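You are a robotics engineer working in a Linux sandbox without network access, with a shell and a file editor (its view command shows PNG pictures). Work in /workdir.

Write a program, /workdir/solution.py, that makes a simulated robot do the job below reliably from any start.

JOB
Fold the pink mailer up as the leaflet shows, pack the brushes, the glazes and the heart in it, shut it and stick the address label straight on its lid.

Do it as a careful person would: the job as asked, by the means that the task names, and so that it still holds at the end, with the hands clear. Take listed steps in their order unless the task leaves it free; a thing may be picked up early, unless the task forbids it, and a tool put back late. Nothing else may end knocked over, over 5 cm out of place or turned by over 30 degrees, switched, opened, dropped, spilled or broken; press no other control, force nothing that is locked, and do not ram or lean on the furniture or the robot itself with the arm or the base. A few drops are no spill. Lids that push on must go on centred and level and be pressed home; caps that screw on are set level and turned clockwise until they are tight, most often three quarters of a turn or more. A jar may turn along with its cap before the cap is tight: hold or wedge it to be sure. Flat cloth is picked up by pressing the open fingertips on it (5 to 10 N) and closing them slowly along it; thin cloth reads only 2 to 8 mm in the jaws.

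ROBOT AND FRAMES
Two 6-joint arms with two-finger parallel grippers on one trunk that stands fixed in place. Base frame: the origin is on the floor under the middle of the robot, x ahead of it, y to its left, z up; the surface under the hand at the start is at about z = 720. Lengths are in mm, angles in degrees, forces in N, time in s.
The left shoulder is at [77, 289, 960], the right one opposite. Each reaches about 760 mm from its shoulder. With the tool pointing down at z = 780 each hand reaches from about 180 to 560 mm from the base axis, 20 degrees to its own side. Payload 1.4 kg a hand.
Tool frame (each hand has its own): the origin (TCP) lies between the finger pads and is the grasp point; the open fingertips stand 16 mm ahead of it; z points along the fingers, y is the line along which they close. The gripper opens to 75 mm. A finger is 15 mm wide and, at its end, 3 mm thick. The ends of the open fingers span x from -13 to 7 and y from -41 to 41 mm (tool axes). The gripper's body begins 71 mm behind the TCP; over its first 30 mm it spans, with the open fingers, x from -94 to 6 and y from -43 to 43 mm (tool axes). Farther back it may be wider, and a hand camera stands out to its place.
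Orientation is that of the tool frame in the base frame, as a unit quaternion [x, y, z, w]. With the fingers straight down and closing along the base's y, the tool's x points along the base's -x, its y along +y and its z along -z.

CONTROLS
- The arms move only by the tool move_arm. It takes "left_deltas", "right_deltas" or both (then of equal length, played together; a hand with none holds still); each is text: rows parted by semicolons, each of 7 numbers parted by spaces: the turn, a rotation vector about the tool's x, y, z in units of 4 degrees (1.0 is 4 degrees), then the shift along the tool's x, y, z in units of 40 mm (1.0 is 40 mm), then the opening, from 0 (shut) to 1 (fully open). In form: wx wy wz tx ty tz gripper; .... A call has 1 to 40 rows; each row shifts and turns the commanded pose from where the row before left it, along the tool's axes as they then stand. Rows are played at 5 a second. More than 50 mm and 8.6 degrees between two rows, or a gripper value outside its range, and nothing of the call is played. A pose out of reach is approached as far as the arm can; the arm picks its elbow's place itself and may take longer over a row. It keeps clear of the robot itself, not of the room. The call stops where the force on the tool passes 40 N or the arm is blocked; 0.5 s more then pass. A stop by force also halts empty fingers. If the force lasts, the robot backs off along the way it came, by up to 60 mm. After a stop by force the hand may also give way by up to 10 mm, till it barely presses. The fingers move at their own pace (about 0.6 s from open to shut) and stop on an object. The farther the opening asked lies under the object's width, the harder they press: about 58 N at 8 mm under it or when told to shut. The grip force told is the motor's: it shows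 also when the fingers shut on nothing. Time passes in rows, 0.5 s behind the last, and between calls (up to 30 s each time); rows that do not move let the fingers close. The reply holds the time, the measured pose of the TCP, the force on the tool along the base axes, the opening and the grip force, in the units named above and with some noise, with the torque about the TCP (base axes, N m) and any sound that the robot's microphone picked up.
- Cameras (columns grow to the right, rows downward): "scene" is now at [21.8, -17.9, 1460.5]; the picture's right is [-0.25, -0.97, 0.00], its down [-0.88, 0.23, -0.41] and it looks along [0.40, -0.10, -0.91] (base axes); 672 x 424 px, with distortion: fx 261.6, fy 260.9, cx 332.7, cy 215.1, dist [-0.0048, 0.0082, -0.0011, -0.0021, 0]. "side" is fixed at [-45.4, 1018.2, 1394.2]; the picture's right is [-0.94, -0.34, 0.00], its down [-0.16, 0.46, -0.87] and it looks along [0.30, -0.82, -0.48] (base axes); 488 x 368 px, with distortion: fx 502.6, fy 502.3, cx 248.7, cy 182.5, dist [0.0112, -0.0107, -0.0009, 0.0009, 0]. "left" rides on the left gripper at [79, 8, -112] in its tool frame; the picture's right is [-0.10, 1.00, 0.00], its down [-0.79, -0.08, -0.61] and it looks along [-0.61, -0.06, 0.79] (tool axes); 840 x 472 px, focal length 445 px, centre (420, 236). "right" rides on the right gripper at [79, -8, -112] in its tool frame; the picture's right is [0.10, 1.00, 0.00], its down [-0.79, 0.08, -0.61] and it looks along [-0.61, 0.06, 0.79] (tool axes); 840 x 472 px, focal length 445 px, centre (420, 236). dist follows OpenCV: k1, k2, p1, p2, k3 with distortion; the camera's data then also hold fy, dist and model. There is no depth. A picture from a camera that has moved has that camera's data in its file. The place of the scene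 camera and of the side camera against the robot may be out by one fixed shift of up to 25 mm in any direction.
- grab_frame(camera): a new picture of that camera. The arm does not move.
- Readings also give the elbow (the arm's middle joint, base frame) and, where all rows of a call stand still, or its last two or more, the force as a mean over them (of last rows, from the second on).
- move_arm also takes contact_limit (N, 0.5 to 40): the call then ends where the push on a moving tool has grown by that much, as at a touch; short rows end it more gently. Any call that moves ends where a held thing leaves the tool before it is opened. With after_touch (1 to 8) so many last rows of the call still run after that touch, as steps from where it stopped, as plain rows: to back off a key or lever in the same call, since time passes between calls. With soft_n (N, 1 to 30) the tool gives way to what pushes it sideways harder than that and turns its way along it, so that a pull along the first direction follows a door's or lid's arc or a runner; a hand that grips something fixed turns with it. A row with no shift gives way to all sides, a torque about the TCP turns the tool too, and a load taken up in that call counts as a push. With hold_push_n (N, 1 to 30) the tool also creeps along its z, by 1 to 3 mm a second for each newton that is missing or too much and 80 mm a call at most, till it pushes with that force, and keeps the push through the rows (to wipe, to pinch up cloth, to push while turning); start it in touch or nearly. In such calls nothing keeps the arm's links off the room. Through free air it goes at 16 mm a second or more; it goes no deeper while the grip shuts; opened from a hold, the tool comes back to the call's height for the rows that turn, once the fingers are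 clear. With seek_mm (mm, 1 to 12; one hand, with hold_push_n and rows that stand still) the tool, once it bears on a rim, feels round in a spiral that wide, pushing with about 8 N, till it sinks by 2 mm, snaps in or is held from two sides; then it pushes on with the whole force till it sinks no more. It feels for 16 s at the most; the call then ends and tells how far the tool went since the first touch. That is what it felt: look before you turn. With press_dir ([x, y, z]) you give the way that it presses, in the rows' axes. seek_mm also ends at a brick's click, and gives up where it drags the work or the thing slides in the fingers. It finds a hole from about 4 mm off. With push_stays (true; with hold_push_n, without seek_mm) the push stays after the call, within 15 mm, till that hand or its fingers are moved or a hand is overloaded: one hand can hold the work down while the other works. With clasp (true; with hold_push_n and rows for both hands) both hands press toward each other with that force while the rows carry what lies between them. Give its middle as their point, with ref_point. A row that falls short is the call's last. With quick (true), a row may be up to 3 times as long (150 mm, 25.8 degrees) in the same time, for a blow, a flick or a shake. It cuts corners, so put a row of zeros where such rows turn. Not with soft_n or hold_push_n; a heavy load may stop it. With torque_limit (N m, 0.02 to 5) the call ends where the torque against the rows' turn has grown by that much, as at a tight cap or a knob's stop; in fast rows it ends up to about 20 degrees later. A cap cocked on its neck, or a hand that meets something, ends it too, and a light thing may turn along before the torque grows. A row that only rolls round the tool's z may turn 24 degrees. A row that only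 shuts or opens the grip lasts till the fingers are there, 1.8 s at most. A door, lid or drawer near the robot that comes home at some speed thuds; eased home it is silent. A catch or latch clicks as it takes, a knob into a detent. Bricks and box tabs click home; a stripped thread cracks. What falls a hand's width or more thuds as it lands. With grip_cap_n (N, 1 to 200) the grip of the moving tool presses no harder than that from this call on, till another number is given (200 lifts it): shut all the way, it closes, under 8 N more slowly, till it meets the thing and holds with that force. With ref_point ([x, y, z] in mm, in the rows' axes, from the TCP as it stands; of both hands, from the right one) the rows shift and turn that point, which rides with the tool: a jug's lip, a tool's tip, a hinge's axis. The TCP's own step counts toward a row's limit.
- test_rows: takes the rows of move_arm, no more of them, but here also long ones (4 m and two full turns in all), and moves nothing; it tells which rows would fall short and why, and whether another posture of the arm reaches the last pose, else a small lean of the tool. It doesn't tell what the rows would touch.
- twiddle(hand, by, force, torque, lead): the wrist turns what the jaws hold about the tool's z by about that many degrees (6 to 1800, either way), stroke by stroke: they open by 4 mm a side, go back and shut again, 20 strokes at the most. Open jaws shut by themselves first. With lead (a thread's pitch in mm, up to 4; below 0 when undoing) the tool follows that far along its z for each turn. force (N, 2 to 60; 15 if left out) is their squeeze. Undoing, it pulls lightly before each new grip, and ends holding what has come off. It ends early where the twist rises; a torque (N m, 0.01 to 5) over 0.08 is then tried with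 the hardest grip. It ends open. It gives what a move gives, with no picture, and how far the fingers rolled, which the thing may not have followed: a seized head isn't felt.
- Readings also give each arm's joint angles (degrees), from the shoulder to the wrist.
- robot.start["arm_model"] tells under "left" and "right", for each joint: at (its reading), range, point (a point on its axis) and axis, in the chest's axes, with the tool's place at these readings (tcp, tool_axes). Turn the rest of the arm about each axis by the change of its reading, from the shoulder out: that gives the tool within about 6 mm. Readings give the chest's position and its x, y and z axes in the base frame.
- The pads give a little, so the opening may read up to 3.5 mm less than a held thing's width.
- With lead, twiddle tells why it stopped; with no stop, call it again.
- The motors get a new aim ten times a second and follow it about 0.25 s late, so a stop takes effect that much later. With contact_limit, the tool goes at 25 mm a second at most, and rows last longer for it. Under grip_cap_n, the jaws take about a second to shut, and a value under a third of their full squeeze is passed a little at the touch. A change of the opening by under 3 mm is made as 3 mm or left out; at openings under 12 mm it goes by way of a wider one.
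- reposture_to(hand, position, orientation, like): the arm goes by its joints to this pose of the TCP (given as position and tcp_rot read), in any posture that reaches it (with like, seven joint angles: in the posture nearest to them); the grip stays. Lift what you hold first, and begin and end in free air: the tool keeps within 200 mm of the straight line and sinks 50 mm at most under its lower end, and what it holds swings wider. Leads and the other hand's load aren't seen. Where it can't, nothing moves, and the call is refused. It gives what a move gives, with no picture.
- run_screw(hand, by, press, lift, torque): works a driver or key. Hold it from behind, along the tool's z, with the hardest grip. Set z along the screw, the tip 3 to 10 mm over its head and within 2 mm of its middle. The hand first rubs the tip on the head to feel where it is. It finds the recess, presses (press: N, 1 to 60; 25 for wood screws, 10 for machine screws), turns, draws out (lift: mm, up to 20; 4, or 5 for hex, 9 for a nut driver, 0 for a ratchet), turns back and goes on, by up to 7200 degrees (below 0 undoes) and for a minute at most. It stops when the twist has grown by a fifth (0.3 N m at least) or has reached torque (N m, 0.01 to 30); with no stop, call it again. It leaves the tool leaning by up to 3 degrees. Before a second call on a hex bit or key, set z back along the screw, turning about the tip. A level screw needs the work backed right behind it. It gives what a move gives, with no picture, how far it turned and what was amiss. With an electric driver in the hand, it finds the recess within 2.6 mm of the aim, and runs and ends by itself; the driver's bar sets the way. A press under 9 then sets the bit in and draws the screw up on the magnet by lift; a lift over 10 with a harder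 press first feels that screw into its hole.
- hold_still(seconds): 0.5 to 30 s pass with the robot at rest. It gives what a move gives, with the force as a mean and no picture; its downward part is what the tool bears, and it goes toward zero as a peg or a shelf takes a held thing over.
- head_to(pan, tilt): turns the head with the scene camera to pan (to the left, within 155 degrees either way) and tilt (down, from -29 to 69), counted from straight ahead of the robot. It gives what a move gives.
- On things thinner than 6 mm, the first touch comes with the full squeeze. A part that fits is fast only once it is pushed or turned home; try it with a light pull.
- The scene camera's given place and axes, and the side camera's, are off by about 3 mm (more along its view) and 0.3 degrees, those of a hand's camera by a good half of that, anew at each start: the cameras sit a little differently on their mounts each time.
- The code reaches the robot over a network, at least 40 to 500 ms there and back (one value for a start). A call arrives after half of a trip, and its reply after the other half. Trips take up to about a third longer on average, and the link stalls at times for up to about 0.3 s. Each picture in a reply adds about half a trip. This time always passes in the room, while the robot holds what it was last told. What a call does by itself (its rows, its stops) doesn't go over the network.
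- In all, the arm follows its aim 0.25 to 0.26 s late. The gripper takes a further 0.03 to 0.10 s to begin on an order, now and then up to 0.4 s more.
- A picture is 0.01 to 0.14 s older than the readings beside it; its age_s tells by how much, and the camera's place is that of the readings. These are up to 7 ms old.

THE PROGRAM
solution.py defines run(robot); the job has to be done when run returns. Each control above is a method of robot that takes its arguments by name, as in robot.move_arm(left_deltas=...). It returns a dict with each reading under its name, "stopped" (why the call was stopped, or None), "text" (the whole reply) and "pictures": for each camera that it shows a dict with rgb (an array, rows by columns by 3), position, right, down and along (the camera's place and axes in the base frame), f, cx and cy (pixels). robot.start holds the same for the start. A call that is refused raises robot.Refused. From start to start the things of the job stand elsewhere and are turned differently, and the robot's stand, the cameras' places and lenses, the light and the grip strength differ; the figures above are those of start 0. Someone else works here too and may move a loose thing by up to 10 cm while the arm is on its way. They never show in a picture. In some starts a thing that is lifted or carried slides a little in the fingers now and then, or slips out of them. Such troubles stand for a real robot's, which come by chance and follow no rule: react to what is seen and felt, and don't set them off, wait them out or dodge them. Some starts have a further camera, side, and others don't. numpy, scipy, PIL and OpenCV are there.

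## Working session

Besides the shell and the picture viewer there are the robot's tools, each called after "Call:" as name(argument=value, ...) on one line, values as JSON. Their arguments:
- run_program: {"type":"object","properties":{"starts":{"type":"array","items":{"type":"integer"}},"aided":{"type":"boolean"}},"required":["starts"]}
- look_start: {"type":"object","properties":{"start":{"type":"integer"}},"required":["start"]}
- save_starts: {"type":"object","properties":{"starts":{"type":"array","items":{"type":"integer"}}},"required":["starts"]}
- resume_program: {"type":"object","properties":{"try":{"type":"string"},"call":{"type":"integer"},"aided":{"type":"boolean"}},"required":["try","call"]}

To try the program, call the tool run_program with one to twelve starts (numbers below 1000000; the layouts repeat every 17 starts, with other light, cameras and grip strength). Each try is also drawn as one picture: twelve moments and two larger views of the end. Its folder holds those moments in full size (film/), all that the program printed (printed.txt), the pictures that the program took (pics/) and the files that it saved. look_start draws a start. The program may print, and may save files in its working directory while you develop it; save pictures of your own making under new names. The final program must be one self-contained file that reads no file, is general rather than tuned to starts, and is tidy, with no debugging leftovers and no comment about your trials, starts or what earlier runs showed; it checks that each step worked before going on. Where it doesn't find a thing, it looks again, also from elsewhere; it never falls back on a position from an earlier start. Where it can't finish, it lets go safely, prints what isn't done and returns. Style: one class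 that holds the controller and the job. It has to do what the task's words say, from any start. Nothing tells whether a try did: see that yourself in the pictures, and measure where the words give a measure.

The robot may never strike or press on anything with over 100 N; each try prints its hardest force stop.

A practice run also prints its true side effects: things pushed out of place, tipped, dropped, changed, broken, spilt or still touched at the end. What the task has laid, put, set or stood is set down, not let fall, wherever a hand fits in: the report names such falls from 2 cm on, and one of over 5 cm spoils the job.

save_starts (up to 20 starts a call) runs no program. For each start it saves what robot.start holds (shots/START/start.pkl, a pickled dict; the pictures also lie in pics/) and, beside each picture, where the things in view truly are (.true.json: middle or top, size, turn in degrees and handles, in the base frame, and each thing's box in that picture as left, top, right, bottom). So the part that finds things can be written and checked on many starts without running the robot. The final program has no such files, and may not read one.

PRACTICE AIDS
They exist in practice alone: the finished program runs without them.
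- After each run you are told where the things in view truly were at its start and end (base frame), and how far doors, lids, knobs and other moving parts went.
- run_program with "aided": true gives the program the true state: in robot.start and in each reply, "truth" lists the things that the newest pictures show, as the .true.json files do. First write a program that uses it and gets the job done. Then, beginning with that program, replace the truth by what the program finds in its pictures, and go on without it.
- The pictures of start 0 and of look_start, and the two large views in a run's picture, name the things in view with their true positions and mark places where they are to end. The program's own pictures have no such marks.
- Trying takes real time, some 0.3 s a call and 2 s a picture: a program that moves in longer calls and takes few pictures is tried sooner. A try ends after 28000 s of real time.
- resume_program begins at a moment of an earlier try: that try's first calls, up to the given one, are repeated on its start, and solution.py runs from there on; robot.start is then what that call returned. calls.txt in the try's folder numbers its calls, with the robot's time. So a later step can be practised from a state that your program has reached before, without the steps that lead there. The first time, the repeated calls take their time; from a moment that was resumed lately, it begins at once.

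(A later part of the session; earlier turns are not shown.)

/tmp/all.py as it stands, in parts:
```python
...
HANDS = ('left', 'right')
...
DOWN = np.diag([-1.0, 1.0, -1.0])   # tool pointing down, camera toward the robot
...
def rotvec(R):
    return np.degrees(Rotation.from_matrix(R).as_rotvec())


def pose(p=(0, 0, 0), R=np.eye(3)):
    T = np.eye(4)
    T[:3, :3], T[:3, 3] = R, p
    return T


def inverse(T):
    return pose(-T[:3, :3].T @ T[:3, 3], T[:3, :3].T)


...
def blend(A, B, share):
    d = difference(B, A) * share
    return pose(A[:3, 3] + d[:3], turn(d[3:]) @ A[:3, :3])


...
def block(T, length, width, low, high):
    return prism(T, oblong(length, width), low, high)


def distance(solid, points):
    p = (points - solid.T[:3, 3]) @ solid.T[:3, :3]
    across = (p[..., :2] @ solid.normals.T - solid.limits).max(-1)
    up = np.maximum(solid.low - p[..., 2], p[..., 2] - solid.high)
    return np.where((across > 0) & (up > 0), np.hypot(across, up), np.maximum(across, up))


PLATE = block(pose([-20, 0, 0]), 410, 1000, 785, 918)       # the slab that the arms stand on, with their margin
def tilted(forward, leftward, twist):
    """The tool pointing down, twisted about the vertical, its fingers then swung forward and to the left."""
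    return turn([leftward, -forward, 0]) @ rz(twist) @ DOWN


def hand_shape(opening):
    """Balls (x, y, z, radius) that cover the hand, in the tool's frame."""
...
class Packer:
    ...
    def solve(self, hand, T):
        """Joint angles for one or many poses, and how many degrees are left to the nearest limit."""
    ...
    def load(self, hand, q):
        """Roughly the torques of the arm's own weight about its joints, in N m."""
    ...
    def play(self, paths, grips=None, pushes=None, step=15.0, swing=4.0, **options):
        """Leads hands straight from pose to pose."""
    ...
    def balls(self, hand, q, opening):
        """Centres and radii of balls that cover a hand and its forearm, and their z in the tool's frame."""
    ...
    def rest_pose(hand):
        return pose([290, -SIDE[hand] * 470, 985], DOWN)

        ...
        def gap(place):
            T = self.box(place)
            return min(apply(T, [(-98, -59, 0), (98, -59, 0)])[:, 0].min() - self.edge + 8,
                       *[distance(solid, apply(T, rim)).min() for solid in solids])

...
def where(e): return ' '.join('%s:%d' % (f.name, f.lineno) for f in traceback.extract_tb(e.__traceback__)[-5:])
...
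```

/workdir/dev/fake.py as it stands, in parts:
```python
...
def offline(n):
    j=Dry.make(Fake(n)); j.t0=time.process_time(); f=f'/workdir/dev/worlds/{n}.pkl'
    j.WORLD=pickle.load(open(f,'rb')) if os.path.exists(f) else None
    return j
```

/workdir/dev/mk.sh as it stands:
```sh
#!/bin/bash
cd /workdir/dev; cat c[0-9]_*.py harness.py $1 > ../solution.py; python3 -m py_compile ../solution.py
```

View /tmp/m.png

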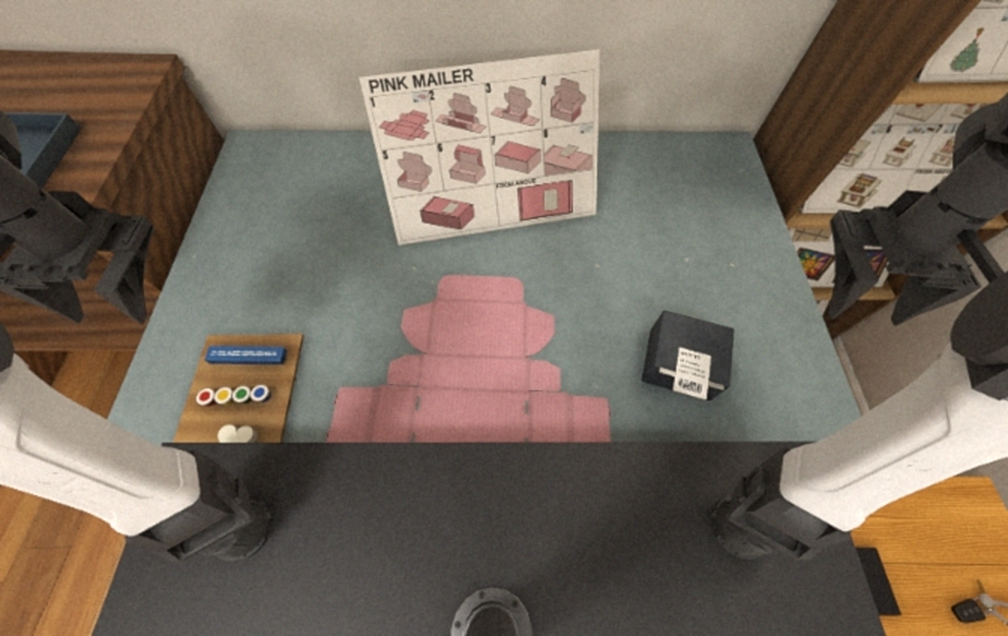

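```bash
cd /workdir/dev && cp ../runs/071_start38/world.pkl worlds/4.pkl; cp ../runs/071_start37/world.pkl worlds/3.pkl; cat > e61.py <<'E'
CK=None
def experiment(j):
    h='right'; arm=j.arms[h]; rng=np.random.default_rng(1); out=[]
    j.play({k:[j.rest_pose(k)] for k in HANDS},step=40,swing=7)
    def row(A,B,g):
        D=inverse(A)@B; return ' '.join('%.4f'%v for v in (*rotvec(D[:3,:3])/4,*D[:3,3]/40,g))
    while len(out)<260:
        R=tilted(rng.uniform(-40,55),rng.uniform(-40,40),rng.uniform(-180,180)); y,z=rng.uniform(-470,-80),rng.uniform(735,850); g=rng.choice([0,1.0])
        Ts=np.array([pose([x,y,z],R) for x in np.arange(400,119,-10)]); q,m=j.solve(h,Ts)
        c,r,_=j.balls(h,q,75*g); gap=(distance(PLATE,c)-r).min(1); k=np.argmax(gap<-45)
        if gap[0]<15 or k==0 or m[:k+1].min()<3 or np.abs(np.diff(q[:k+1],axis=0)).max()>12: continue
        way=[blend(arm.command,pose([400,-300,930],DOWN),1),pose([400,y,900],R),Ts[0],Ts[k]]
        t=j.robot.test_rows(right_deltas='; '.join(row(a,b,g) for a,b in zip([arm.command]+way,way)))['text']
        out.append((Ts[k],g,t))
    pickle.dump(out,open('probe.pkl','wb'))
E
bash mk.sh e61.py
```

```text
(no output)
```

Call:
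run_program(starts=[38], aided=true)

```text
start 38: the program ran to its end; ended at 88 s after 261 calls; force stops 0; side effects: none; picture: runs/072_start38/film.png
truly, at the start (base frame, mm): pink mailer middle [225.0, 38.0, 721.0], turned -92.0 degrees; brushes middle [341.0, 430.0, 738.0], turned -91.0 degrees; pink mailer inside top [228.0, 38.0, 723.0], turned -92.0 degrees; glazes middle [266.0, 429.0, 739.0], turned -86.0 degrees; heart middle [191.0, 407.0, 738.0], turned -95.0 degrees; address label middle [285.0, -314.0, 795.0], turned -108.0 degrees; pink mailer back wall middle [315.0, 34.0, 721.0], turned to -0.0 degrees (shut 90.0, open 0.0); goods board middle [266.0, 429.0, 725.0], turned -89.0 degrees; pink mailer left inner wall middle [233.0, 237.0, 721.0], turned to 0.0 degrees (shut 90.0, open 0.0); pink mailer right back ear middle [308.0, -87.0, 721.0], turned to -0.0 degrees (shut 90.0, open 0.0); pink mailer right outer wall middle [219.0, -92.0, 721.0], turned to -0.0 degrees (shut 90.0, open 0.0); pink mailer lid middle [404.0, 30.0, 721.0], turned to 0.0 degrees (shut 90.0, open 0.0); pink mailer left wall top middle [232.0, 203.0, 721.0], turned to 0.0 degrees (shut 90.0, open 0.0); pink mailer left back ear middle [319.0, 155.0, 721.0], turned to 0.0 degrees (shut 90.0, open 0.0); pink mailer front wall middle [134.0, 42.0, 721.0], turned to 0.0 degrees (shut 90.0, open 0.0); pink mailer right lid wing middle [400.0, -80.0, 721.0], turned to 0.0 degrees (shut 90.0, open 0.0)
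truly, at the end (base frame, mm): pink mailer middle [225.0, 38.0, 721.0], turned -92.0 degrees; brushes middle [341.0, 430.0, 738.0], turned -91.0 degrees; pink mailer inside top [228.0, 38.0, 723.0], turned -92.0 degrees; glazes middle [266.0, 429.0, 739.0], turned -86.0 degrees; heart middle [191.0, 407.0, 738.0], turned -95.0 degrees; address label middle [285.0, -314.0, 795.0], turned -108.0 degrees; goods board middle [266.0, 429.0, 725.0], turned -89.0 degrees; label feeder middle [328.0, -328.0, 757.0], turned -108.0 degrees; pink mailer left inner wall middle [233.0, 237.0, 721.0], turned to 0.0 degrees (shut 90.0, open 0.0); pink mailer left wall top middle [232.0, 203.0, 721.0], turned to 0.0 degrees (shut 90.0, open 0.0); pink mailer left outer wall middle [230.0, 168.0, 721.0], turned to -0.0 degrees (shut 90.0, open 0.0); pink mailer right inner wall middle [216.0, -161.0, 721.0], turned to 0.0 degrees (shut 90.0, open 0.0); pink mailer left back ear middle [319.0, 155.0, 721.0], turned to 0.0 degrees (shut 90.0, open 0.0); pink mailer left front ear middle [141.0, 163.0, 721.0], turned to -0.0 degrees (shut 90.0, open 0.0); pink mailer right wall top middle [217.0, -126.0, 721.0], turned to 0.0 degrees (shut 90.0, open 0.0); pink mailer left lid wing middle [409.0, 141.0, 721.0], turned to 0.0 degrees (shut 90.0, open 0.0)
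truly, parts that move: pink mailer back wall turns from 90 (shut) to 0 (open) degrees: -0 at the start, -0 to -0 on the way, -0 at the end; pink mailer left inner wall turns from 90 (shut) to 0 (open) degrees: 0 at the start, 0 to 0 on the way, 0 at the end; pink mailer right back ear turns from 90 (shut) to 0 (open) degrees: -0 at the start, -0 to -0 on the way, -0 at the end; pink mailer right outer wall turns from 90 (shut) to 0 (open) degrees: -0 at the start, -0 to -0 on the way, -0 at the end; pink mailer lid turns from 90 (shut) to 0 (open) degrees: 0 at the start, 0 to 0 on the way, 0 at the end; pink mailer left wall top turns from 90 (shut) to 0 (open) degrees: 0 at the start, 0 to 0 on the way, 0 at the end; pink mailer left back ear turns from 90 (shut) to 0 (open) degrees: 0 at the start, 0 to 0 on the way, 0 at the end; pink mailer front wall turns from 90 (shut) to 0 (open) degrees: 0 at the start, 0 to 0 on the way, 0 at the end
```

```bash
cd /workdir/dev && cat > /tmp/g.py <<'E'
exec(open('/workdir/dev/fake.py').read())
O=pickle.load(open('/workdir/runs/072_start38/probe.pkl','rb')); j=offline(4); h='right'
print(len(O),sum('every row' in t for *_,t in O),[t[:150] for *_,t in O[:2]])
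S=[]
for T,g,t in O:
    m=re.search(r"\(row (\d): ([^;]*); short by ([\d.]+) mm and ([\d.]+)",t)
    if m and m[1]=='4' and 'body' in m[2]: S.append((pose([float(m[3]),0,0])@T,g,1))
    elif not m: S.append((T,g,0))
print(len(S))
pickle.dump(S,open('/tmp/S.pkl','wb'))
for name,P in (('185',PLATE),('true',block(pose([-20,0,0]),356,960,830,900))):
  R=[]
  for T,g,stop in S:
    c,r,z=j.balls(h,j.solve(h,T)[0],75*g); d=distance(P,c)-r; n=len(hand_shape(0))
    cam=np.zeros(len(d),bool); cam[n-2:n]=True
    R.append((stop,d.min(),d[~cam].min(),d[cam].min(),d.argmin()))
  R=np.array(R); s=R[:,0]==1
  print(name,'stopped: all',np.percentile(R[s,1],[0,10,50,90,100]),'no cam',np.percentile(R[s,2],[0,10,50,90,100]),'cam',np.percentile(R[s,3],[0,5,10,50]))
  for k in np.unique(R[s,4]):
      v=R[s&(R[:,4]==k),1]
      if len(v)>3: print('  ball',k,np.vstack([hand_shape(75),np.zeros((8,4))])[int(k)],len(v),np.percentile(v,[0,50,100]))
E
python3 /tmp/g.py
```

```text
260 35 ['every row is in reach', "right hand would fall short: row 4 (row 4: the arm would meet the robot's body; short by 52.0 mm and 0.0 degrees; no clear posture reaches the last po"]
225
185 stopped: all [-46.1 -36.3 -21.3  -8.3  12.2] no cam [-45.  -30.1 -12.8  32.3  56.7] cam [-46.1 -38.9 -32.6 -13.6]
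  ball 5.0 [  7.  -39.5  16.    0. ] 5 [-19.4 -17.5  12.2]
  ball 101.0 [  7.  -58.5 -46.    0. ] 7 [-31.1 -20.3 -17.3]
  ball 105.0 [-95.  -59.5 -58.    0. ] 4 [-41.9 -23.9 -18.8]
  ball 107.0 [-95.   59.5 -58.    0. ] 4 [-20.9 -17.8 -13.5]
  ball 125.0 [-89.  44. -62.   6.] 6 [-26.   -8.3  -4.8]
  ball 128.0 [  0. -44. -62.   6.] 9 [-16.4  -6.5   5.2]
  ball 129.0 [  0.  44. -62.   6.] 10 [-16.5 -10.9  -6.5]
  ball 140.0 [ -44.    0. -142.   34.] 5 [-34.8 -18.   -8.5]
  ball 143.0 [  76.    0. -122.   26.] 90 [-46.1 -25.6   4. ]
  ball 144.0 [0. 0. 0. 0.] 10 [-36.5 -30.4  -7.9]
  ball 146.0 [0. 0. 0. 0.] 5 [-38.5 -29.5 -24.3]
true stopped: all [-26.2 -13.    6.1  19.1  39.2] no cam [-23.   -5.   16.9  61.5  83.7] cam [-26.2 -16.8  -9.3  12.7]
  ball 101.0 [  7.  -58.5 -46.    0. ] 7 [-4.2  8.3  9.7]
  ball 105.0 [-95.  -59.5 -58.    0. ] 4 [-14.9  -1.5   7.9]
  ball 121.0 [  7.  -59.5 -58.    0. ] 5 [ 6.5 13.2 16.3]
  ball 125.0 [-89.  44. -62.   6.] 6 [ 1.  20.1 26.1]
  ball 128.0 [  0. -44. -62.   6.] 9 [10.6 20.5 32.2]
  ball 129.0 [  0.  44. -62.   6.] 9 [-5.  15.2 21.5]
  ball 143.0 [  76.    0. -122.   26.] 96 [-26.2   1.4  22. ]
  ball 144.0 [0. 0. 0. 0.] 13 [-11.3   2.5  19.3]
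  ball 146.0 [0. 0. 0. 0.] 5 [-18.1  -4.6   5.3]
```

```bash
cd /workdir/dev && cat > /tmp/g.py <<'E'
exec(open('/workdir/dev/fake.py').read())
from scipy.optimize import least_squares
S=pickle.load(open('/tmp/S.pkl','rb')); j=offline(4); h='right'
Ts=np.array([s[0] for s in S]); stop=np.array([s[2] for s in S])==1; G=np.array([s[1] for s in S])
C=np.array([j.balls(h,j.solve(h,T)[0],0)[0][-8:] for T in Ts]); RA=np.array([36,34,42,38,38,40,44,50.])
def gaps(p):
    P=block(pose([-20,0,0]),356,960,p[0],900); B=p[2:].reshape(-1,3)
    c=np.einsum('nij,kj->nki',Ts[:,:3,:3],np.c_[B[:,0],0*B[:,0],B[:,1]])+Ts[:,None,:3,3]
    return np.c_[distance(P,c)-B[:,2],(distance(P,C)-RA-p[1]).min(1)]
def res(p):
    g=gaps(p).min(1); return np.r_[np.where(stop,g,np.minimum(g,0)),0.01*(p-p0)]
best=None; rng=np.random.default_rng(0)
for t in range(12):
    p0=np.array([825,0, 0,0,40, -10,-60,55, -70,-70,50, -44,-130,45, 65,-120,35.])+rng.normal(0,8,17)
    r=least_squares(res,p0,loss='soft_l1',f_scale=2)
    if best is None or r.cost<best.cost: best=r
p=best.x; print(p[:2],p[2:].reshape(-1,3)); g=gaps(p); print(np.percentile(g.min(1)[stop],[0,5,25,50,75,95,100]),np.bincount(g.argmin(1)[stop]))
E
python3 /tmp/g.py
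```

```text
[800.   -8.7] [[ -25.8  -11.6   63.7]
 [ -33.2  -46.7   71.8]
 [-101.2  -96.7   20.5]
 [-106.3 -127.8   15.3]
 [ 105.4 -148.4   -4.4]]
[-48.1 -19.6  -4.8   0.6   7.2  16.8  44.1] [19 96  2  4 57 12]
```

```bash
cd /workdir/dev && python3 - <<'E'
s=open('e61.py').read()
s=s.replace("k=np.argmax(gap<-45)","k=np.argmax(gap<-60); a=np.argmax(gap<25)").replace("if gap[0]<15 or","if gap[0]<25 or k-a>12 or")
s=s.replace("Ts[0],Ts[k]]","Ts[0],Ts[a-1],*[blend(Ts[a-1],Ts[k],u) for u in np.linspace(0,1,37)[1:]]]").replace("out.append((Ts[k],g,t))","out.append((way,g,t))")
open('e61.py','w').write(s)
E
bash mk.sh e61.py
```

```text
(no output)
```

Call:
resume_program(try="072_start38", call=1, aided=true)

```text
start 38: the program ran to its end; ended at 90 s after 261 calls; force stops 0; side effects: none; picture: runs/073_start38/film.png
truly, at the start (base frame, mm): pink mailer middle [225.0, 38.0, 721.0], turned -92.0 degrees; brushes middle [341.0, 430.0, 738.0], turned -91.0 degrees; pink mailer inside top [228.0, 38.0, 723.0], turned -92.0 degrees; glazes middle [266.0, 429.0, 739.0], turned -86.0 degrees; heart middle [191.0, 407.0, 738.0], turned -95.0 degrees; address label middle [285.0, -314.0, 795.0], turned -108.0 degrees; pink mailer back wall middle [315.0, 34.0, 721.0], turned to -0.0 degrees (shut 90.0, open 0.0); goods board middle [266.0, 429.0, 725.0], turned -89.0 degrees; pink mailer left inner wall middle [233.0, 237.0, 721.0], turned to 0.0 degrees (shut 90.0, open 0.0); pink mailer right back ear middle [308.0, -87.0, 721.0], turned to -0.0 degrees (shut 90.0, open 0.0); pink mailer right outer wall middle [219.0, -92.0, 721.0], turned to -0.0 degrees (shut 90.0, open 0.0); pink mailer lid middle [404.0, 30.0, 721.0], turned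 to 0.0 degrees (shut 90.0, open 0.0); pink mailer left wall top middle [232.0, 203.0, 721.0], turned to 0.0 degrees (shut 90.0, open 0.0); pink mailer left back ear middle [319.0, 155.0, 721.0], turned to 0.0 degrees (shut 90.0, open 0.0); pink mailer front wall middle [134.0, 42.0, 721.0], turned to 0.0 degrees (shut 90.0, open 0.0); pink mailer right lid wing middle [400.0, -80.0, 721.0], turned to 0.0 degrees (shut 90.0, open 0.0)
truly, at the end (base frame, mm): pink mailer middle [225.0, 38.0, 721.0], turned -92.0 degrees; brushes middle [341.0, 430.0, 738.0], turned -91.0 degrees; pink mailer inside top [228.0, 38.0, 723.0], turned -92.0 degrees; glazes middle [266.0, 429.0, 739.0], turned -86.0 degrees; heart middle [191.0, 407.0, 738.0], turned -95.0 degrees; address label middle [285.0, -314.0, 795.0], turned -108.0 degrees; goods board middle [266.0, 429.0, 725.0], turned -89.0 degrees; label feeder middle [328.0, -328.0, 757.0], turned -108.0 degrees; pink mailer left inner wall middle [233.0, 237.0, 721.0], turned to 0.0 degrees (shut 90.0, open 0.0); pink mailer left wall top middle [232.0, 203.0, 721.0], turned to 0.0 degrees (shut 90.0, open 0.0); pink mailer left outer wall middle [230.0, 168.0, 721.0], turned to -0.0 degrees (shut 90.0, open 0.0); pink mailer right inner wall middle [216.0, -161.0, 721.0], turned to 0.0 degrees (shut 90.0, open 0.0); pink mailer left back ear middle [319.0, 155.0, 721.0], turned to 0.0 degrees (shut 90.0, open 0.0); pink mailer left front ear middle [141.0, 163.0, 721.0], turned to -0.0 degrees (shut 90.0, open 0.0); pink mailer right wall top middle [217.0, -126.0, 721.0], turned to 0.0 degrees (shut 90.0, open 0.0); pink mailer left lid wing middle [409.0, 141.0, 721.0], turned to 0.0 degrees (shut 90.0, open 0.0)
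truly, parts that move: pink mailer back wall turns from 90 (shut) to 0 (open) degrees: -0 at the start, -0 to -0 on the way, -0 at the end; pink mailer left inner wall turns from 90 (shut) to 0 (open) degrees: 0 at the start, 0 to 0 on the way, 0 at the end; pink mailer right back ear turns from 90 (shut) to 0 (open) degrees: -0 at the start, -0 to -0 on the way, -0 at the end; pink mailer right outer wall turns from 90 (shut) to 0 (open) degrees: -0 at the start, -0 to -0 on the way, -0 at the end; pink mailer lid turns from 90 (shut) to 0 (open) degrees: 0 at the start, 0 to 0 on the way, 0 at the end; pink mailer left wall top turns from 90 (shut) to 0 (open) degrees: 0 at the start, 0 to 0 on the way, 0 at the end; pink mailer left back ear turns from 90 (shut) to 0 (open) degrees: 0 at the start, 0 to 0 on the way, 0 at the end; pink mailer front wall turns from 90 (shut) to 0 (open) degrees: 0 at the start, 0 to 0 on the way, 0 at the end
```

```bash
cd /workdir/dev && cat > /tmp/g.py <<'E'
exec(open('/workdir/dev/fake.py').read())
O=pickle.load(open('/workdir/runs/073_start38/probe.pkl','rb')); j=offline(4); h='right'
S=[]
for way,g,t in O:
    m=re.search(r"\(row (\d+): ([^;]*); short by ([\d.]+) mm and ([\d.]+)",t)
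    if m and int(m[1])>4 and 'body' in m[2]: S.append((way[int(m[1])-1],g,1))
    elif not m: S.append((way[-1],g,0))
print(len(S),sum(s[2] for s in S)); pickle.dump(S,open('/tmp/S.pkl','wb'))
P=block(pose([-20,0,0]),356,960,830,900); R=[]; n=len(hand_shape(0))
for T,g,stop in S:
    c,r,z=j.balls(h,j.solve(h,T)[0],75*g); d=distance(P,c)-r
    R.append((stop,d[:106+18].min(),d[124:n-4].min(),d[n-4:n-2].min(),d[n-2:n].min(),d[n:].min(),g))
R=np.array(R); s=R[:,0]==1
for k,name in enumerate(('fingers','body','neck','cam','arm')):
    print(name,'all',np.percentile(R[:,k+1],[0,2,5,10,20]))
    own=s&(R[:,1:6].argmin(1)==k)
    if own.any(): print('    nearest',own.sum(),np.percentile(R[own,k+1],[0,25,50,75,90,100]))
far=s&(R[:,1:6].min(1)>17)
for i in np.flatnonzero(far)[:14]: print(R[i],S[i][0][:3,3],S[i][0][:3,2])
E
python3 /tmp/g.py
```

```text
225 216
fingers all [-32.7 -19.2  -9.7   0.1   4.7]
    nearest 57 [-28.2  -5.1   3.    5.5   8.1  30.8]
body all [-32.3  -9.6  -3.1   3.9   9.8]
    nearest 42 [-8.1  6.7 13.5 16.9 21.6 29.1]
neck all [-24.3  -7.1   3.5  12.7  25.5]
    nearest 1 [-24.3 -24.3 -24.3 -24.3 -24.3 -24.3]
cam all [-42.5 -35.5 -23.2 -14.8  -6.6]
    nearest 91 [-27.4  -9.1  -3.7   1.5   4.7  13.2]
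arm all [-32.3 -21.6 -10.2   1.1  28.5]
    nearest 25 [-32.3 -15.1  -6.3   0.8  11.   15.2]
[ 1.  40.3 23.9 68.1 30.1 97.5  0. ] [ 203.3 -347.9  801.3] [-0.3 -0.3 -0.9]
[  1.   32.6  24.4  62.3  49.6 101.6   0. ] [ 202.2 -269.4  844.5] [-0.1  0.2 -1. ]
[ 1.  45.4 17.5 35.7 35.9 38.9  0. ] [ 223.9 -240.9  760.5] [-0.  0. -1.]
[  1.   34.3  19.9  78.7  51.2 108.9   0. ] [ 200.3 -427.7  835.8] [-0.3 -0.2 -0.9]
[ 1.  41.  21.5 29.8 81.4 24.5  1. ] [ 260.  -154.   752.4] [ 0.2 -0.1 -1. ]
[  1.   30.8  45.7  60.7  40.5 106.9   0. ] [ 198.6 -238.1  844.5] [-0.2  0.4 -0.9]
[  1.   46.9  23.6  53.  106.9  53.7   0. ] [ 250.  -184.   746.8] [-0.1 -0.1 -1. ]
[ 1.  54.9 29.1 44.1 60.3 47.5  0. ] [ 209.4 -185.5  736.5] [-0.2  0.4 -0.9]
[ 1.  47.4 21.3 46.6 63.6 49.8  0. ] [ 213.1 -374.7  740.8] [-0.2  0.1 -1. ]
[  1.   48.2  21.   43.1 102.7  41.5   0. ] [ 256.7 -254.1  760. ] [ 0.  -0.3 -1. ]
[ 1.  47.5 21.6 36.1 61.9 36.8  0. ] [ 234.2 -341.6  761.3] [-0.   0.2 -1. ]
```

```bash
cd /workdir; grep -n "PLATE" dev/c*.py; wc -l dev/c*.py; cat dev/c0_head.py
```

```text
dev/c0_head.py:150:PLATE = block(pose([-20, 0, 0]), 410, 1000, 785, 918)       # the slab that the arms stand on, with their margin
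dev/c4_plan.py:45:        for name, solid in {**self.things, 'plate': PLATE}.items():
   323 dev/c0_head.py
   129 dev/c1_arm.py
   323 dev/c2_see.py
   111 dev/c3_move.py
   319 dev/c4_plan.py
   561 dev/c5_fold.py
   107 dev/c6_lid.py
   149 dev/c7_pack.py
   161 dev/c8_label.py
   103 dev/c9_job.py
  2286 total
"""Fold a roll-end mailer, pack it, shut it and label it, with two soft arms and their cameras."""
import re
from contextlib import suppress
from itertools import chain, islice
from types import SimpleNamespace

import cv2
import numpy as np
from scipy.ndimage import map_coordinates
from scipy.spatial.distance import cdist
from scipy.spatial.transform import Rotation

HANDS = ('left', 'right')
OTHER = {'left': 'right', 'right': 'left'}
SIDE = {'left': -1, 'right': 1}     # sign of the mailer's X on each hand's side
TABLE = 720.0                       # height of the table top
CARD = 2.5                          # thickness of the card
TIP = 16.0                          # the fingertips stand this far ahead of the TCP
PINCH = 56.0                        # the opening with which the fingers come down over a standing panel
DOWN = np.diag([-1.0, 1.0, -1.0])   # tool pointing down, camera toward the robot
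STIFFNESS = np.array([80, 80, 80, 10, 10, 10.0])            # of the joints, N m a radian
FRICTION = np.array([0.2, 0.6, 0.48, 0.25, 0.2, 0.22])      # degrees by which the joints trail
# A finger from its tip backward: z, the x of its sloping back, its thickness. Its front is at x = 7.
FINGER = ((16, -4, 2), (8, -11, 3.5), (0, -18, 5), (-9, -27, 7), (-19, -38, 11), (-30, -50, 15),
          (-38, -72, 18), (-46, -95, 21), (-58, -95, 22))


class Failed(Exception):
    """A step of the job could not be done."""


# ---------------------------------------------------------------- geometry

def unit(v):
    v = np.asarray(v, float)
    return v / np.linalg.norm(v)


def turn(vector):
    """Rotation matrix of a rotation vector in degrees."""
    return cv2.Rodrigues(np.radians(np.asarray(vector, float)))[0]


def rx(a):
    return turn([a, 0, 0])


def ry(a):
    return turn([0, a, 0])


def rz(a):
    return turn([0, 0, a])


def rotvec(R):
    return np.degrees(Rotation.from_matrix(R).as_rotvec())


def pose(p=(0, 0, 0), R=np.eye(3)):
    T = np.eye(4)
    T[:3, :3], T[:3, 3] = R, p
    return T


def inverse(T):
    return pose(-T[:3, :3].T @ T[:3, 3], T[:3, :3].T)


def about(point, R):
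    """The motion that turns by R about a point."""
    return pose(point - R @ point, R)


def apply(T, points):
    return np.asarray(points, float) @ T[:3, :3].T + T[:3, 3]


def nudge(v):
    return pose(v[:3], turn(v[3:6]))


def difference(A, B):
    """Shift and turn that lead from pose B to pose A, along the outer axes."""
    return np.r_[A[:3, 3] - B[:3, 3], rotvec(A[:3, :3] @ B[:3, :3].T)]


def blend(A, B, share):
    d = difference(B, A) * share
    return pose(A[:3, 3] + d[:3], turn(d[3:]) @ A[:3, :3])


def between(A, B, step, swing):
    """Poses after A up to B, at most `step` mm and `swing` degrees apart."""
    d = difference(B, A)
    n = int(max(1, np.ceil(np.linalg.norm(d[:3]) / step), np.ceil(np.linalg.norm(d[3:]) / swing)))
    return [blend(A, B, i / n) for i in range(1, n + 1)]


def wrap(angle, period=360.0):
    return (angle + period / 2) % period - period / 2


def project(cam, T, points):
    """Pixels and depths of points, seen by a camera at pose T."""
    c = (points - T[:3, 3]) @ T[:3, :3]
    depth = np.maximum(c[..., 2], 1.0)
    x, y = c[..., 0] / depth, c[..., 1] / depth
    if cam.dist is not None:
        k1, k2, p1, p2, k3 = cam.dist
        r2 = np.minimum(x * x + y * y, 4.0)
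        k = 1 + r2 * (k1 + r2 * (k2 + r2 * k3))
        x, y = (x * k + 2 * p1 * x * y + p2 * (r2 + 2 * x * x),
                y * k + 2 * p2 * x * y + p1 * (r2 + 2 * y * y))
    return np.stack([cam.fx * x + cam.cx, cam.fy * y + cam.cy], -1), c[..., 2]


def sample(image, uv, outside=np.nan):
    return map_coordinates(image, [uv[..., 1], uv[..., 0]], order=1, cval=outside)


def prism(T, outline, low, high):
    """A convex, anticlockwise outline drawn out along the z of a frame."""
    corners = np.array(outline, float)
    edges = np.roll(corners, -1, 0) - corners
    normals = edges[:, ::-1] * [1, -1] / np.linalg.norm(edges, axis=1)[:, None]
    return SimpleNamespace(T=T, normals=normals, limits=(normals * corners).sum(1), low=low, high=high)


def oblong(length, width, y=0.0):
    return np.array([(1, -1), (1, 1), (-1, 1), (-1, -1)]) * [length / 2, width / 2] + [0, y]


def disc(radius, x=0.0):
    t = np.linspace(0, 2 * np.pi, 24, endpoint=False)
    return np.c_[x + radius * np.cos(t), radius * np.sin(t)]


def block(T, length, width, low, high):
    return prism(T, oblong(length, width), low, high)


def distance(solid, points):
    p = (points - solid.T[:3, 3]) @ solid.T[:3, :3]
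    across = (p[..., :2] @ solid.normals.T - solid.limits).max(-1)
    up = np.maximum(solid.low - p[..., 2], p[..., 2] - solid.high)
    return np.where((across > 0) & (up > 0), np.hypot(across, up), np.maximum(across, up))


PLATE = block(pose([-20, 0, 0]), 410, 1000, 785, 918)       # the slab that the arms stand on, with their margin


def tilted(forward, leftward, twist):
    """The tool pointing down, twisted about the vertical, its fingers then swung forward and to the left."""
    return turn([leftward, -forward, 0]) @ rz(twist) @ DOWN


def hand_shape(opening):
    """Balls (x, y, z, radius) that cover the hand, in the tool's frame."""
    balls = [(x, s * (opening / 2 + y), z, 0)
             for z, back, thick in FINGER for x in np.linspace(back, 7, 2 + int(-back / 24))
             for s in (-1, 1) for y in (0, thick)]
    balls += [(x, y, -62, 6) for x in (-89, -45, 0) for y in (-44, 44)]
    balls += [(x, y, -84, 15) for x in (-79, -44, -9) for y in (-28, 0, 28)]
    balls += [(-44, 0, -118, 34), (-44, 0, -142, 34), (10, 0, -122, 16), (45, 0, -125, 18), (76, 0, -122, 26)]
    return np.array(balls, float)


SHUT_TIP = np.array([(x, s * np.interp(-z, -np.array(FINGER)[:, 0], np.array(FINGER)[:, 2]), z)
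                     for z in np.arange(TIP, -46, -2) for s in (-1, 1)
                     for x in (7, np.interp(-z, -np.array(FINGER)[:, 0], np.array(FINGER)[:, 1]))])


# ---------------------------------------------------------------- the mailer
# Its frame: origin on the table under the middle of the floor, X to the right, Y toward the lid.

def make_panels():
    """Each panel: parent, a point on its crease, the crease's direction, outline in the flat blank."""
    def whole(half):
        return half + [(-x, y) for x, y in half[::-1]]

    panels = {
        'floor': (None, (0, 0), (1, 0), whole([(98.2, -59), (98.2, 59)])),
        'front': ('floor', (0, -59), (-1, 0),
                  whole([(4, -111.5), (9, -115.5), (11, -121.9), (95, -121.9), (95, -59)])),
        'back': ('floor', (0, 59), (1, 0), whole([(95, 59), (95, 122)])),
        'lid': ('back', (0, 122), (1, 0), whole([(87.7, 122), (87.7, 236.5)])),
        'flap': ('lid', (0, 236.5), (1, 0),
                 whole([(82.7, 236.5), (82.7, 273), (80, 283), (72, 291.3), (61, 294.2)])),
    }
    ear = [(95, 62), (146, 62), (150, 66), (150, 104), (124, 118.3), (95, 120)]
    for hand, s in SIDE.items():
        for name, parent, x, outline in (
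                ('front ear', 'front', 95, [(x, -y) for x, y in ear[::-1]]),
                ('back ear', 'back', 95, ear),
                ('outer', 'floor', 98.2, [(98.2, -60.5), (161.2, -60.5), (161.2, 60.5), (98.2, 60.5)]),
                ('top', hand + ' outer', 161.2,
                 [(161.2, -56.7), (168.2, -56.4), (168.2, 56.4), (161.2, 56.7)]),
                ('inner', hand + ' top', 168.2,
                 [(168.2, -56.4), (229.3, -53.5), (229.3, 53.5), (168.2, 56.4)]),
                ('wing', 'lid', 87.7, [(87.7, 124), (97, 126.3), (105, 130), (115, 138), (128.3, 152.7),
                                       (141.1, 174.5), (141.1, 212), (87.7, 230.5)])):
            panels[f'{hand} {name}'] = (parent, (s * x, 0), (0, -s), [(s * u, v) for u, v in outline][::s])
    return panels


def rim_points(outline, spacing=4.0):
    """Points along an anticlockwise outline, with their outward normals."""
    points, normals = [], []
    corners = np.array(outline, float)
    for a, b in zip(corners, np.roll(corners, -1, 0)):
        length = np.linalg.norm(b - a)
        d = (b - a) / length
        for t in np.linspace(2, length - 2, int(length / spacing)):
            points.append([*(a + d * t), CARD / 2])
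            normals.append([d[1], -d[0], 0])
    return np.array(points), np.array(normals)


PANELS = make_panels()
CREASES = [name for name in PANELS if name != 'floor']
WALL = {hand: [f'{hand} {part}' for part in ('outer', 'top', 'inner', 'front ear', 'back ear')] for hand in HANDS}
HULLS = {name: prism(None, cv2.convexHull(np.float32(panel[3]))[:, 0], 0, CARD) for name, panel in PANELS.items()}
SPANS = {'back': (0, 93), 'outer': (0, 90), 'inner': (0, 125), 'lid': (-58, 91)}     # the angles that creases may have
SHUT = {'lid': 90, 'flap': 89}
RIMS = {name: rim_points(panel[3]) for name, panel in PANELS.items()}


def crease_frame(name):
    """A frame on a panel's crease in the flat blank: x along the crease, y across the panel."""
    _, point, axis, _ = PANELS[name]
    return pose([*point, CARD / 2], rz(np.degrees(np.arctan2(axis[1], axis[0]))))


def spring(name, angle):
    """The torque in N mm with which a crease resists being bent this far for the first time."""
    length = np.ptp(apply(inverse(crease_frame(name)), [(*p, 0) for p in PANELS[name][3]])[:, 0])
    return 0.017 * length * (8.4 + 0.4 * angle)


def panel_poses(angles):
    """For each panel the motion that takes it from the flat blank to its place at these crease angles."""
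    poses = {'floor': np.eye(4)}
    for name in CREASES:
        parent, point, axis, _ = PANELS[name]
        R = turn(np.array([*axis, 0]) * angles.get(name, 0.0))
        poses[name] = poses[parent] @ about(np.array([*point, CARD / 2]), R)
    return poses


# The stages of rolling a side wall: the angles of its three creases, how far from its crease a finger bears on the
# inner wall, about how far the jaws are open, and the push across that wall and along it.
CURL = np.array([(0, 0, 0, 45, 0, 0.5, 2), (20, 8, 22, 45, 0, 1, 1), (42, 16, 26, 45, 40, 1, 0),
                 (65, 16, 32, 44, 70, 0.5, 0), (84, 18, 38, 42, 66, 0.3, 0), (84, 28, 62, 36, 52, 2, 0),
                 (86, 32, 90, 32, 38, 3, 0), (89, 35, 114, 30, 25, 2.5, 0), (90, 55, 123, 28, 10, 1, 0)])

# Where the mailer is best placed for a step: its x, y and turn, and how much each may differ. Then spots beside it (X toward
# the working hand, Y) with the least x that keeps that hand off the robot and the most distance from its shoulder.
WISHES = {
    'ear': ((400, -40, -90), (60, 110, 25), [(150, 90, 300, 500)]),
    'front': ((395, -40, -90), (50, 110, 30), [(40, -122, 262, 470)]),
    'side': ((400, -40, -90), (60, 110, 25), [(230, 0, 290, 470), (330, 0, 250, 999)]),
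    'back': ((400, -40, -90), (50, 110, 25), [(95, 100, 440, 468)]),
    'first wall': ((400, -40, -90), (50, 110, 15), [(-95, 100, 452, 468), (95, -120, 256, 999), (330, 10, 250, 999)]),
    'second wall': ((410, -40, -90), (50, 110, 15), [(95, -120, 256, 999), (330, 10, 250, 999)]),
    'lid': ((412, -30, -91), (25, 70, 8), [(30, -130, 275, 999)]),
}

# The goods: their measures (the jaws close across the width), where along their length they are gripped, and in the
# tray their turn, the row in which they are set down and the row to which they are then nudged.
GOODS = {
    'brushes': SimpleNamespace(length=130, width=28, height=16, handle=0, yaw=0, row=10, end=43.5),
    'glazes': SimpleNamespace(length=112, width=26, height=18, handle=0, yaw=0, row=1, end=16.5),
    'heart': SimpleNamespace(length=49, width=54, height=17, handle=-10, yaw=90, row=-24, end=-24),
}
LABEL = pose([22, 2, 65.5])         # the label's place on the lid
NIP = np.array([0, -27.0, 0])       # where the fingertips pinch the label
VIEW = pose([30, 0, -70])           # from a grip back to where the hand's camera sees the whole thing between the fingers


# ---------------------------------------------------------------- how things look from above

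WHITE, WOOD, DARK, GREEN = (205, 203, 190), (140, 103, 62), (48, 50, 52), (115, 128, 125)
PINK, SHADED_PINK = (185, 120, 125), (128, 80, 84)


def make_looks():
    """Each thing: the area that is compared, then its patches as outline, colour and the height of their sides."""
    t = np.linspace(0, 2 * np.pi, 60, endpoint=False)
    heart = 1.69 * np.c_[5 * np.cos(2 * t) - 13 * np.cos(t) + 2 * np.cos(3 * t) + np.cos(4 * t) - 2.54, 16 * np.sin(t) ** 3]
    pots = list(zip((-43, -14.3, 14.3, 43), ((165, 50, 42), (212, 175, 35), (62, 130, 65), (48, 88, 155))))
    label = [(oblong(50, 76), WHITE, 0), (oblong(37, 13, -22), (120, 120, 112), 0)]
    label += [(oblong(length, 4.5, y) + [length / 2 - 21, 0], (140, 138, 130), 0)
              for length, y in ((30, 29), (31, 16), (40, 7), (41, -2))]
    return {
        'brushes': [oblong(148, 46), (oblong(130, 28), (55, 92, 145), 16), (oblong(113, 9), (115, 135, 165), 0)],
        'glazes': [oblong(128, 42), *[(disc(13, x), WHITE, 18) for x, _ in pots], *[(disc(8.8, x), c, 0) for x, c in pots]],
        'heart': [disc(38, -2), (heart, WHITE, 17)],
        'board': [np.r_[oblong(210, 280)[[0, 1, 2, 3, 0]], oblong(140, 205)[[0, 1, 2, 3, 0]]], (oblong(170, 240), WOOD, 10)],
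        'label': [oblong(62, 88), *label],
        'feeder': [oblong(160, 190, 30), (oblong(120, 110, 49), DARK, 75), *label],
        'leaflet': [oblong(480, 44, -8), (oblong(420, 60, 30), WHITE, 0)],
    }


LOOKS = make_looks()
BOARD, FEEDER = 10.0, 75.0      # heights of the goods' board and of the label's feeder


# ---------------------------------------------------------------- what is estimated
# One Gaussian estimate holds the mailer's place and creases and the errors of the cameras and arms.

BOX = slice(0, 3)
FOLDS = slice(3, 3 + len(CREASES))
ERRORS = {'scene': slice(FOLDS.stop, FOLDS.stop + 6),
          'left': slice(FOLDS.stop + 6, FOLDS.stop + 26),
          'right': slice(FOLDS.stop + 26, FOLDS.stop + 46)}
STATES = ERRORS['right'].stop
SCENE_SPREAD = [12, 12, 15, 0.3, 0.3, 0.3]
# An arm's errors: six joint offsets, shift and tilt of its base, the camera's mount, sag of the wrist.
ARM_SPREAD = [0.7, 0.8, 0.6, 3, 2.5, 3, 9, 4, 2, 0.5, 0.6, 1.5, 1.5, 2.5, 0.2, 0.2, 0.2, 0.02, 0.2, 0.4]
SHOT_SPREAD = [0.4, 0.4, 0.4, 0.08, 0.08, 0.08]     # what differs from one picture to the next
```

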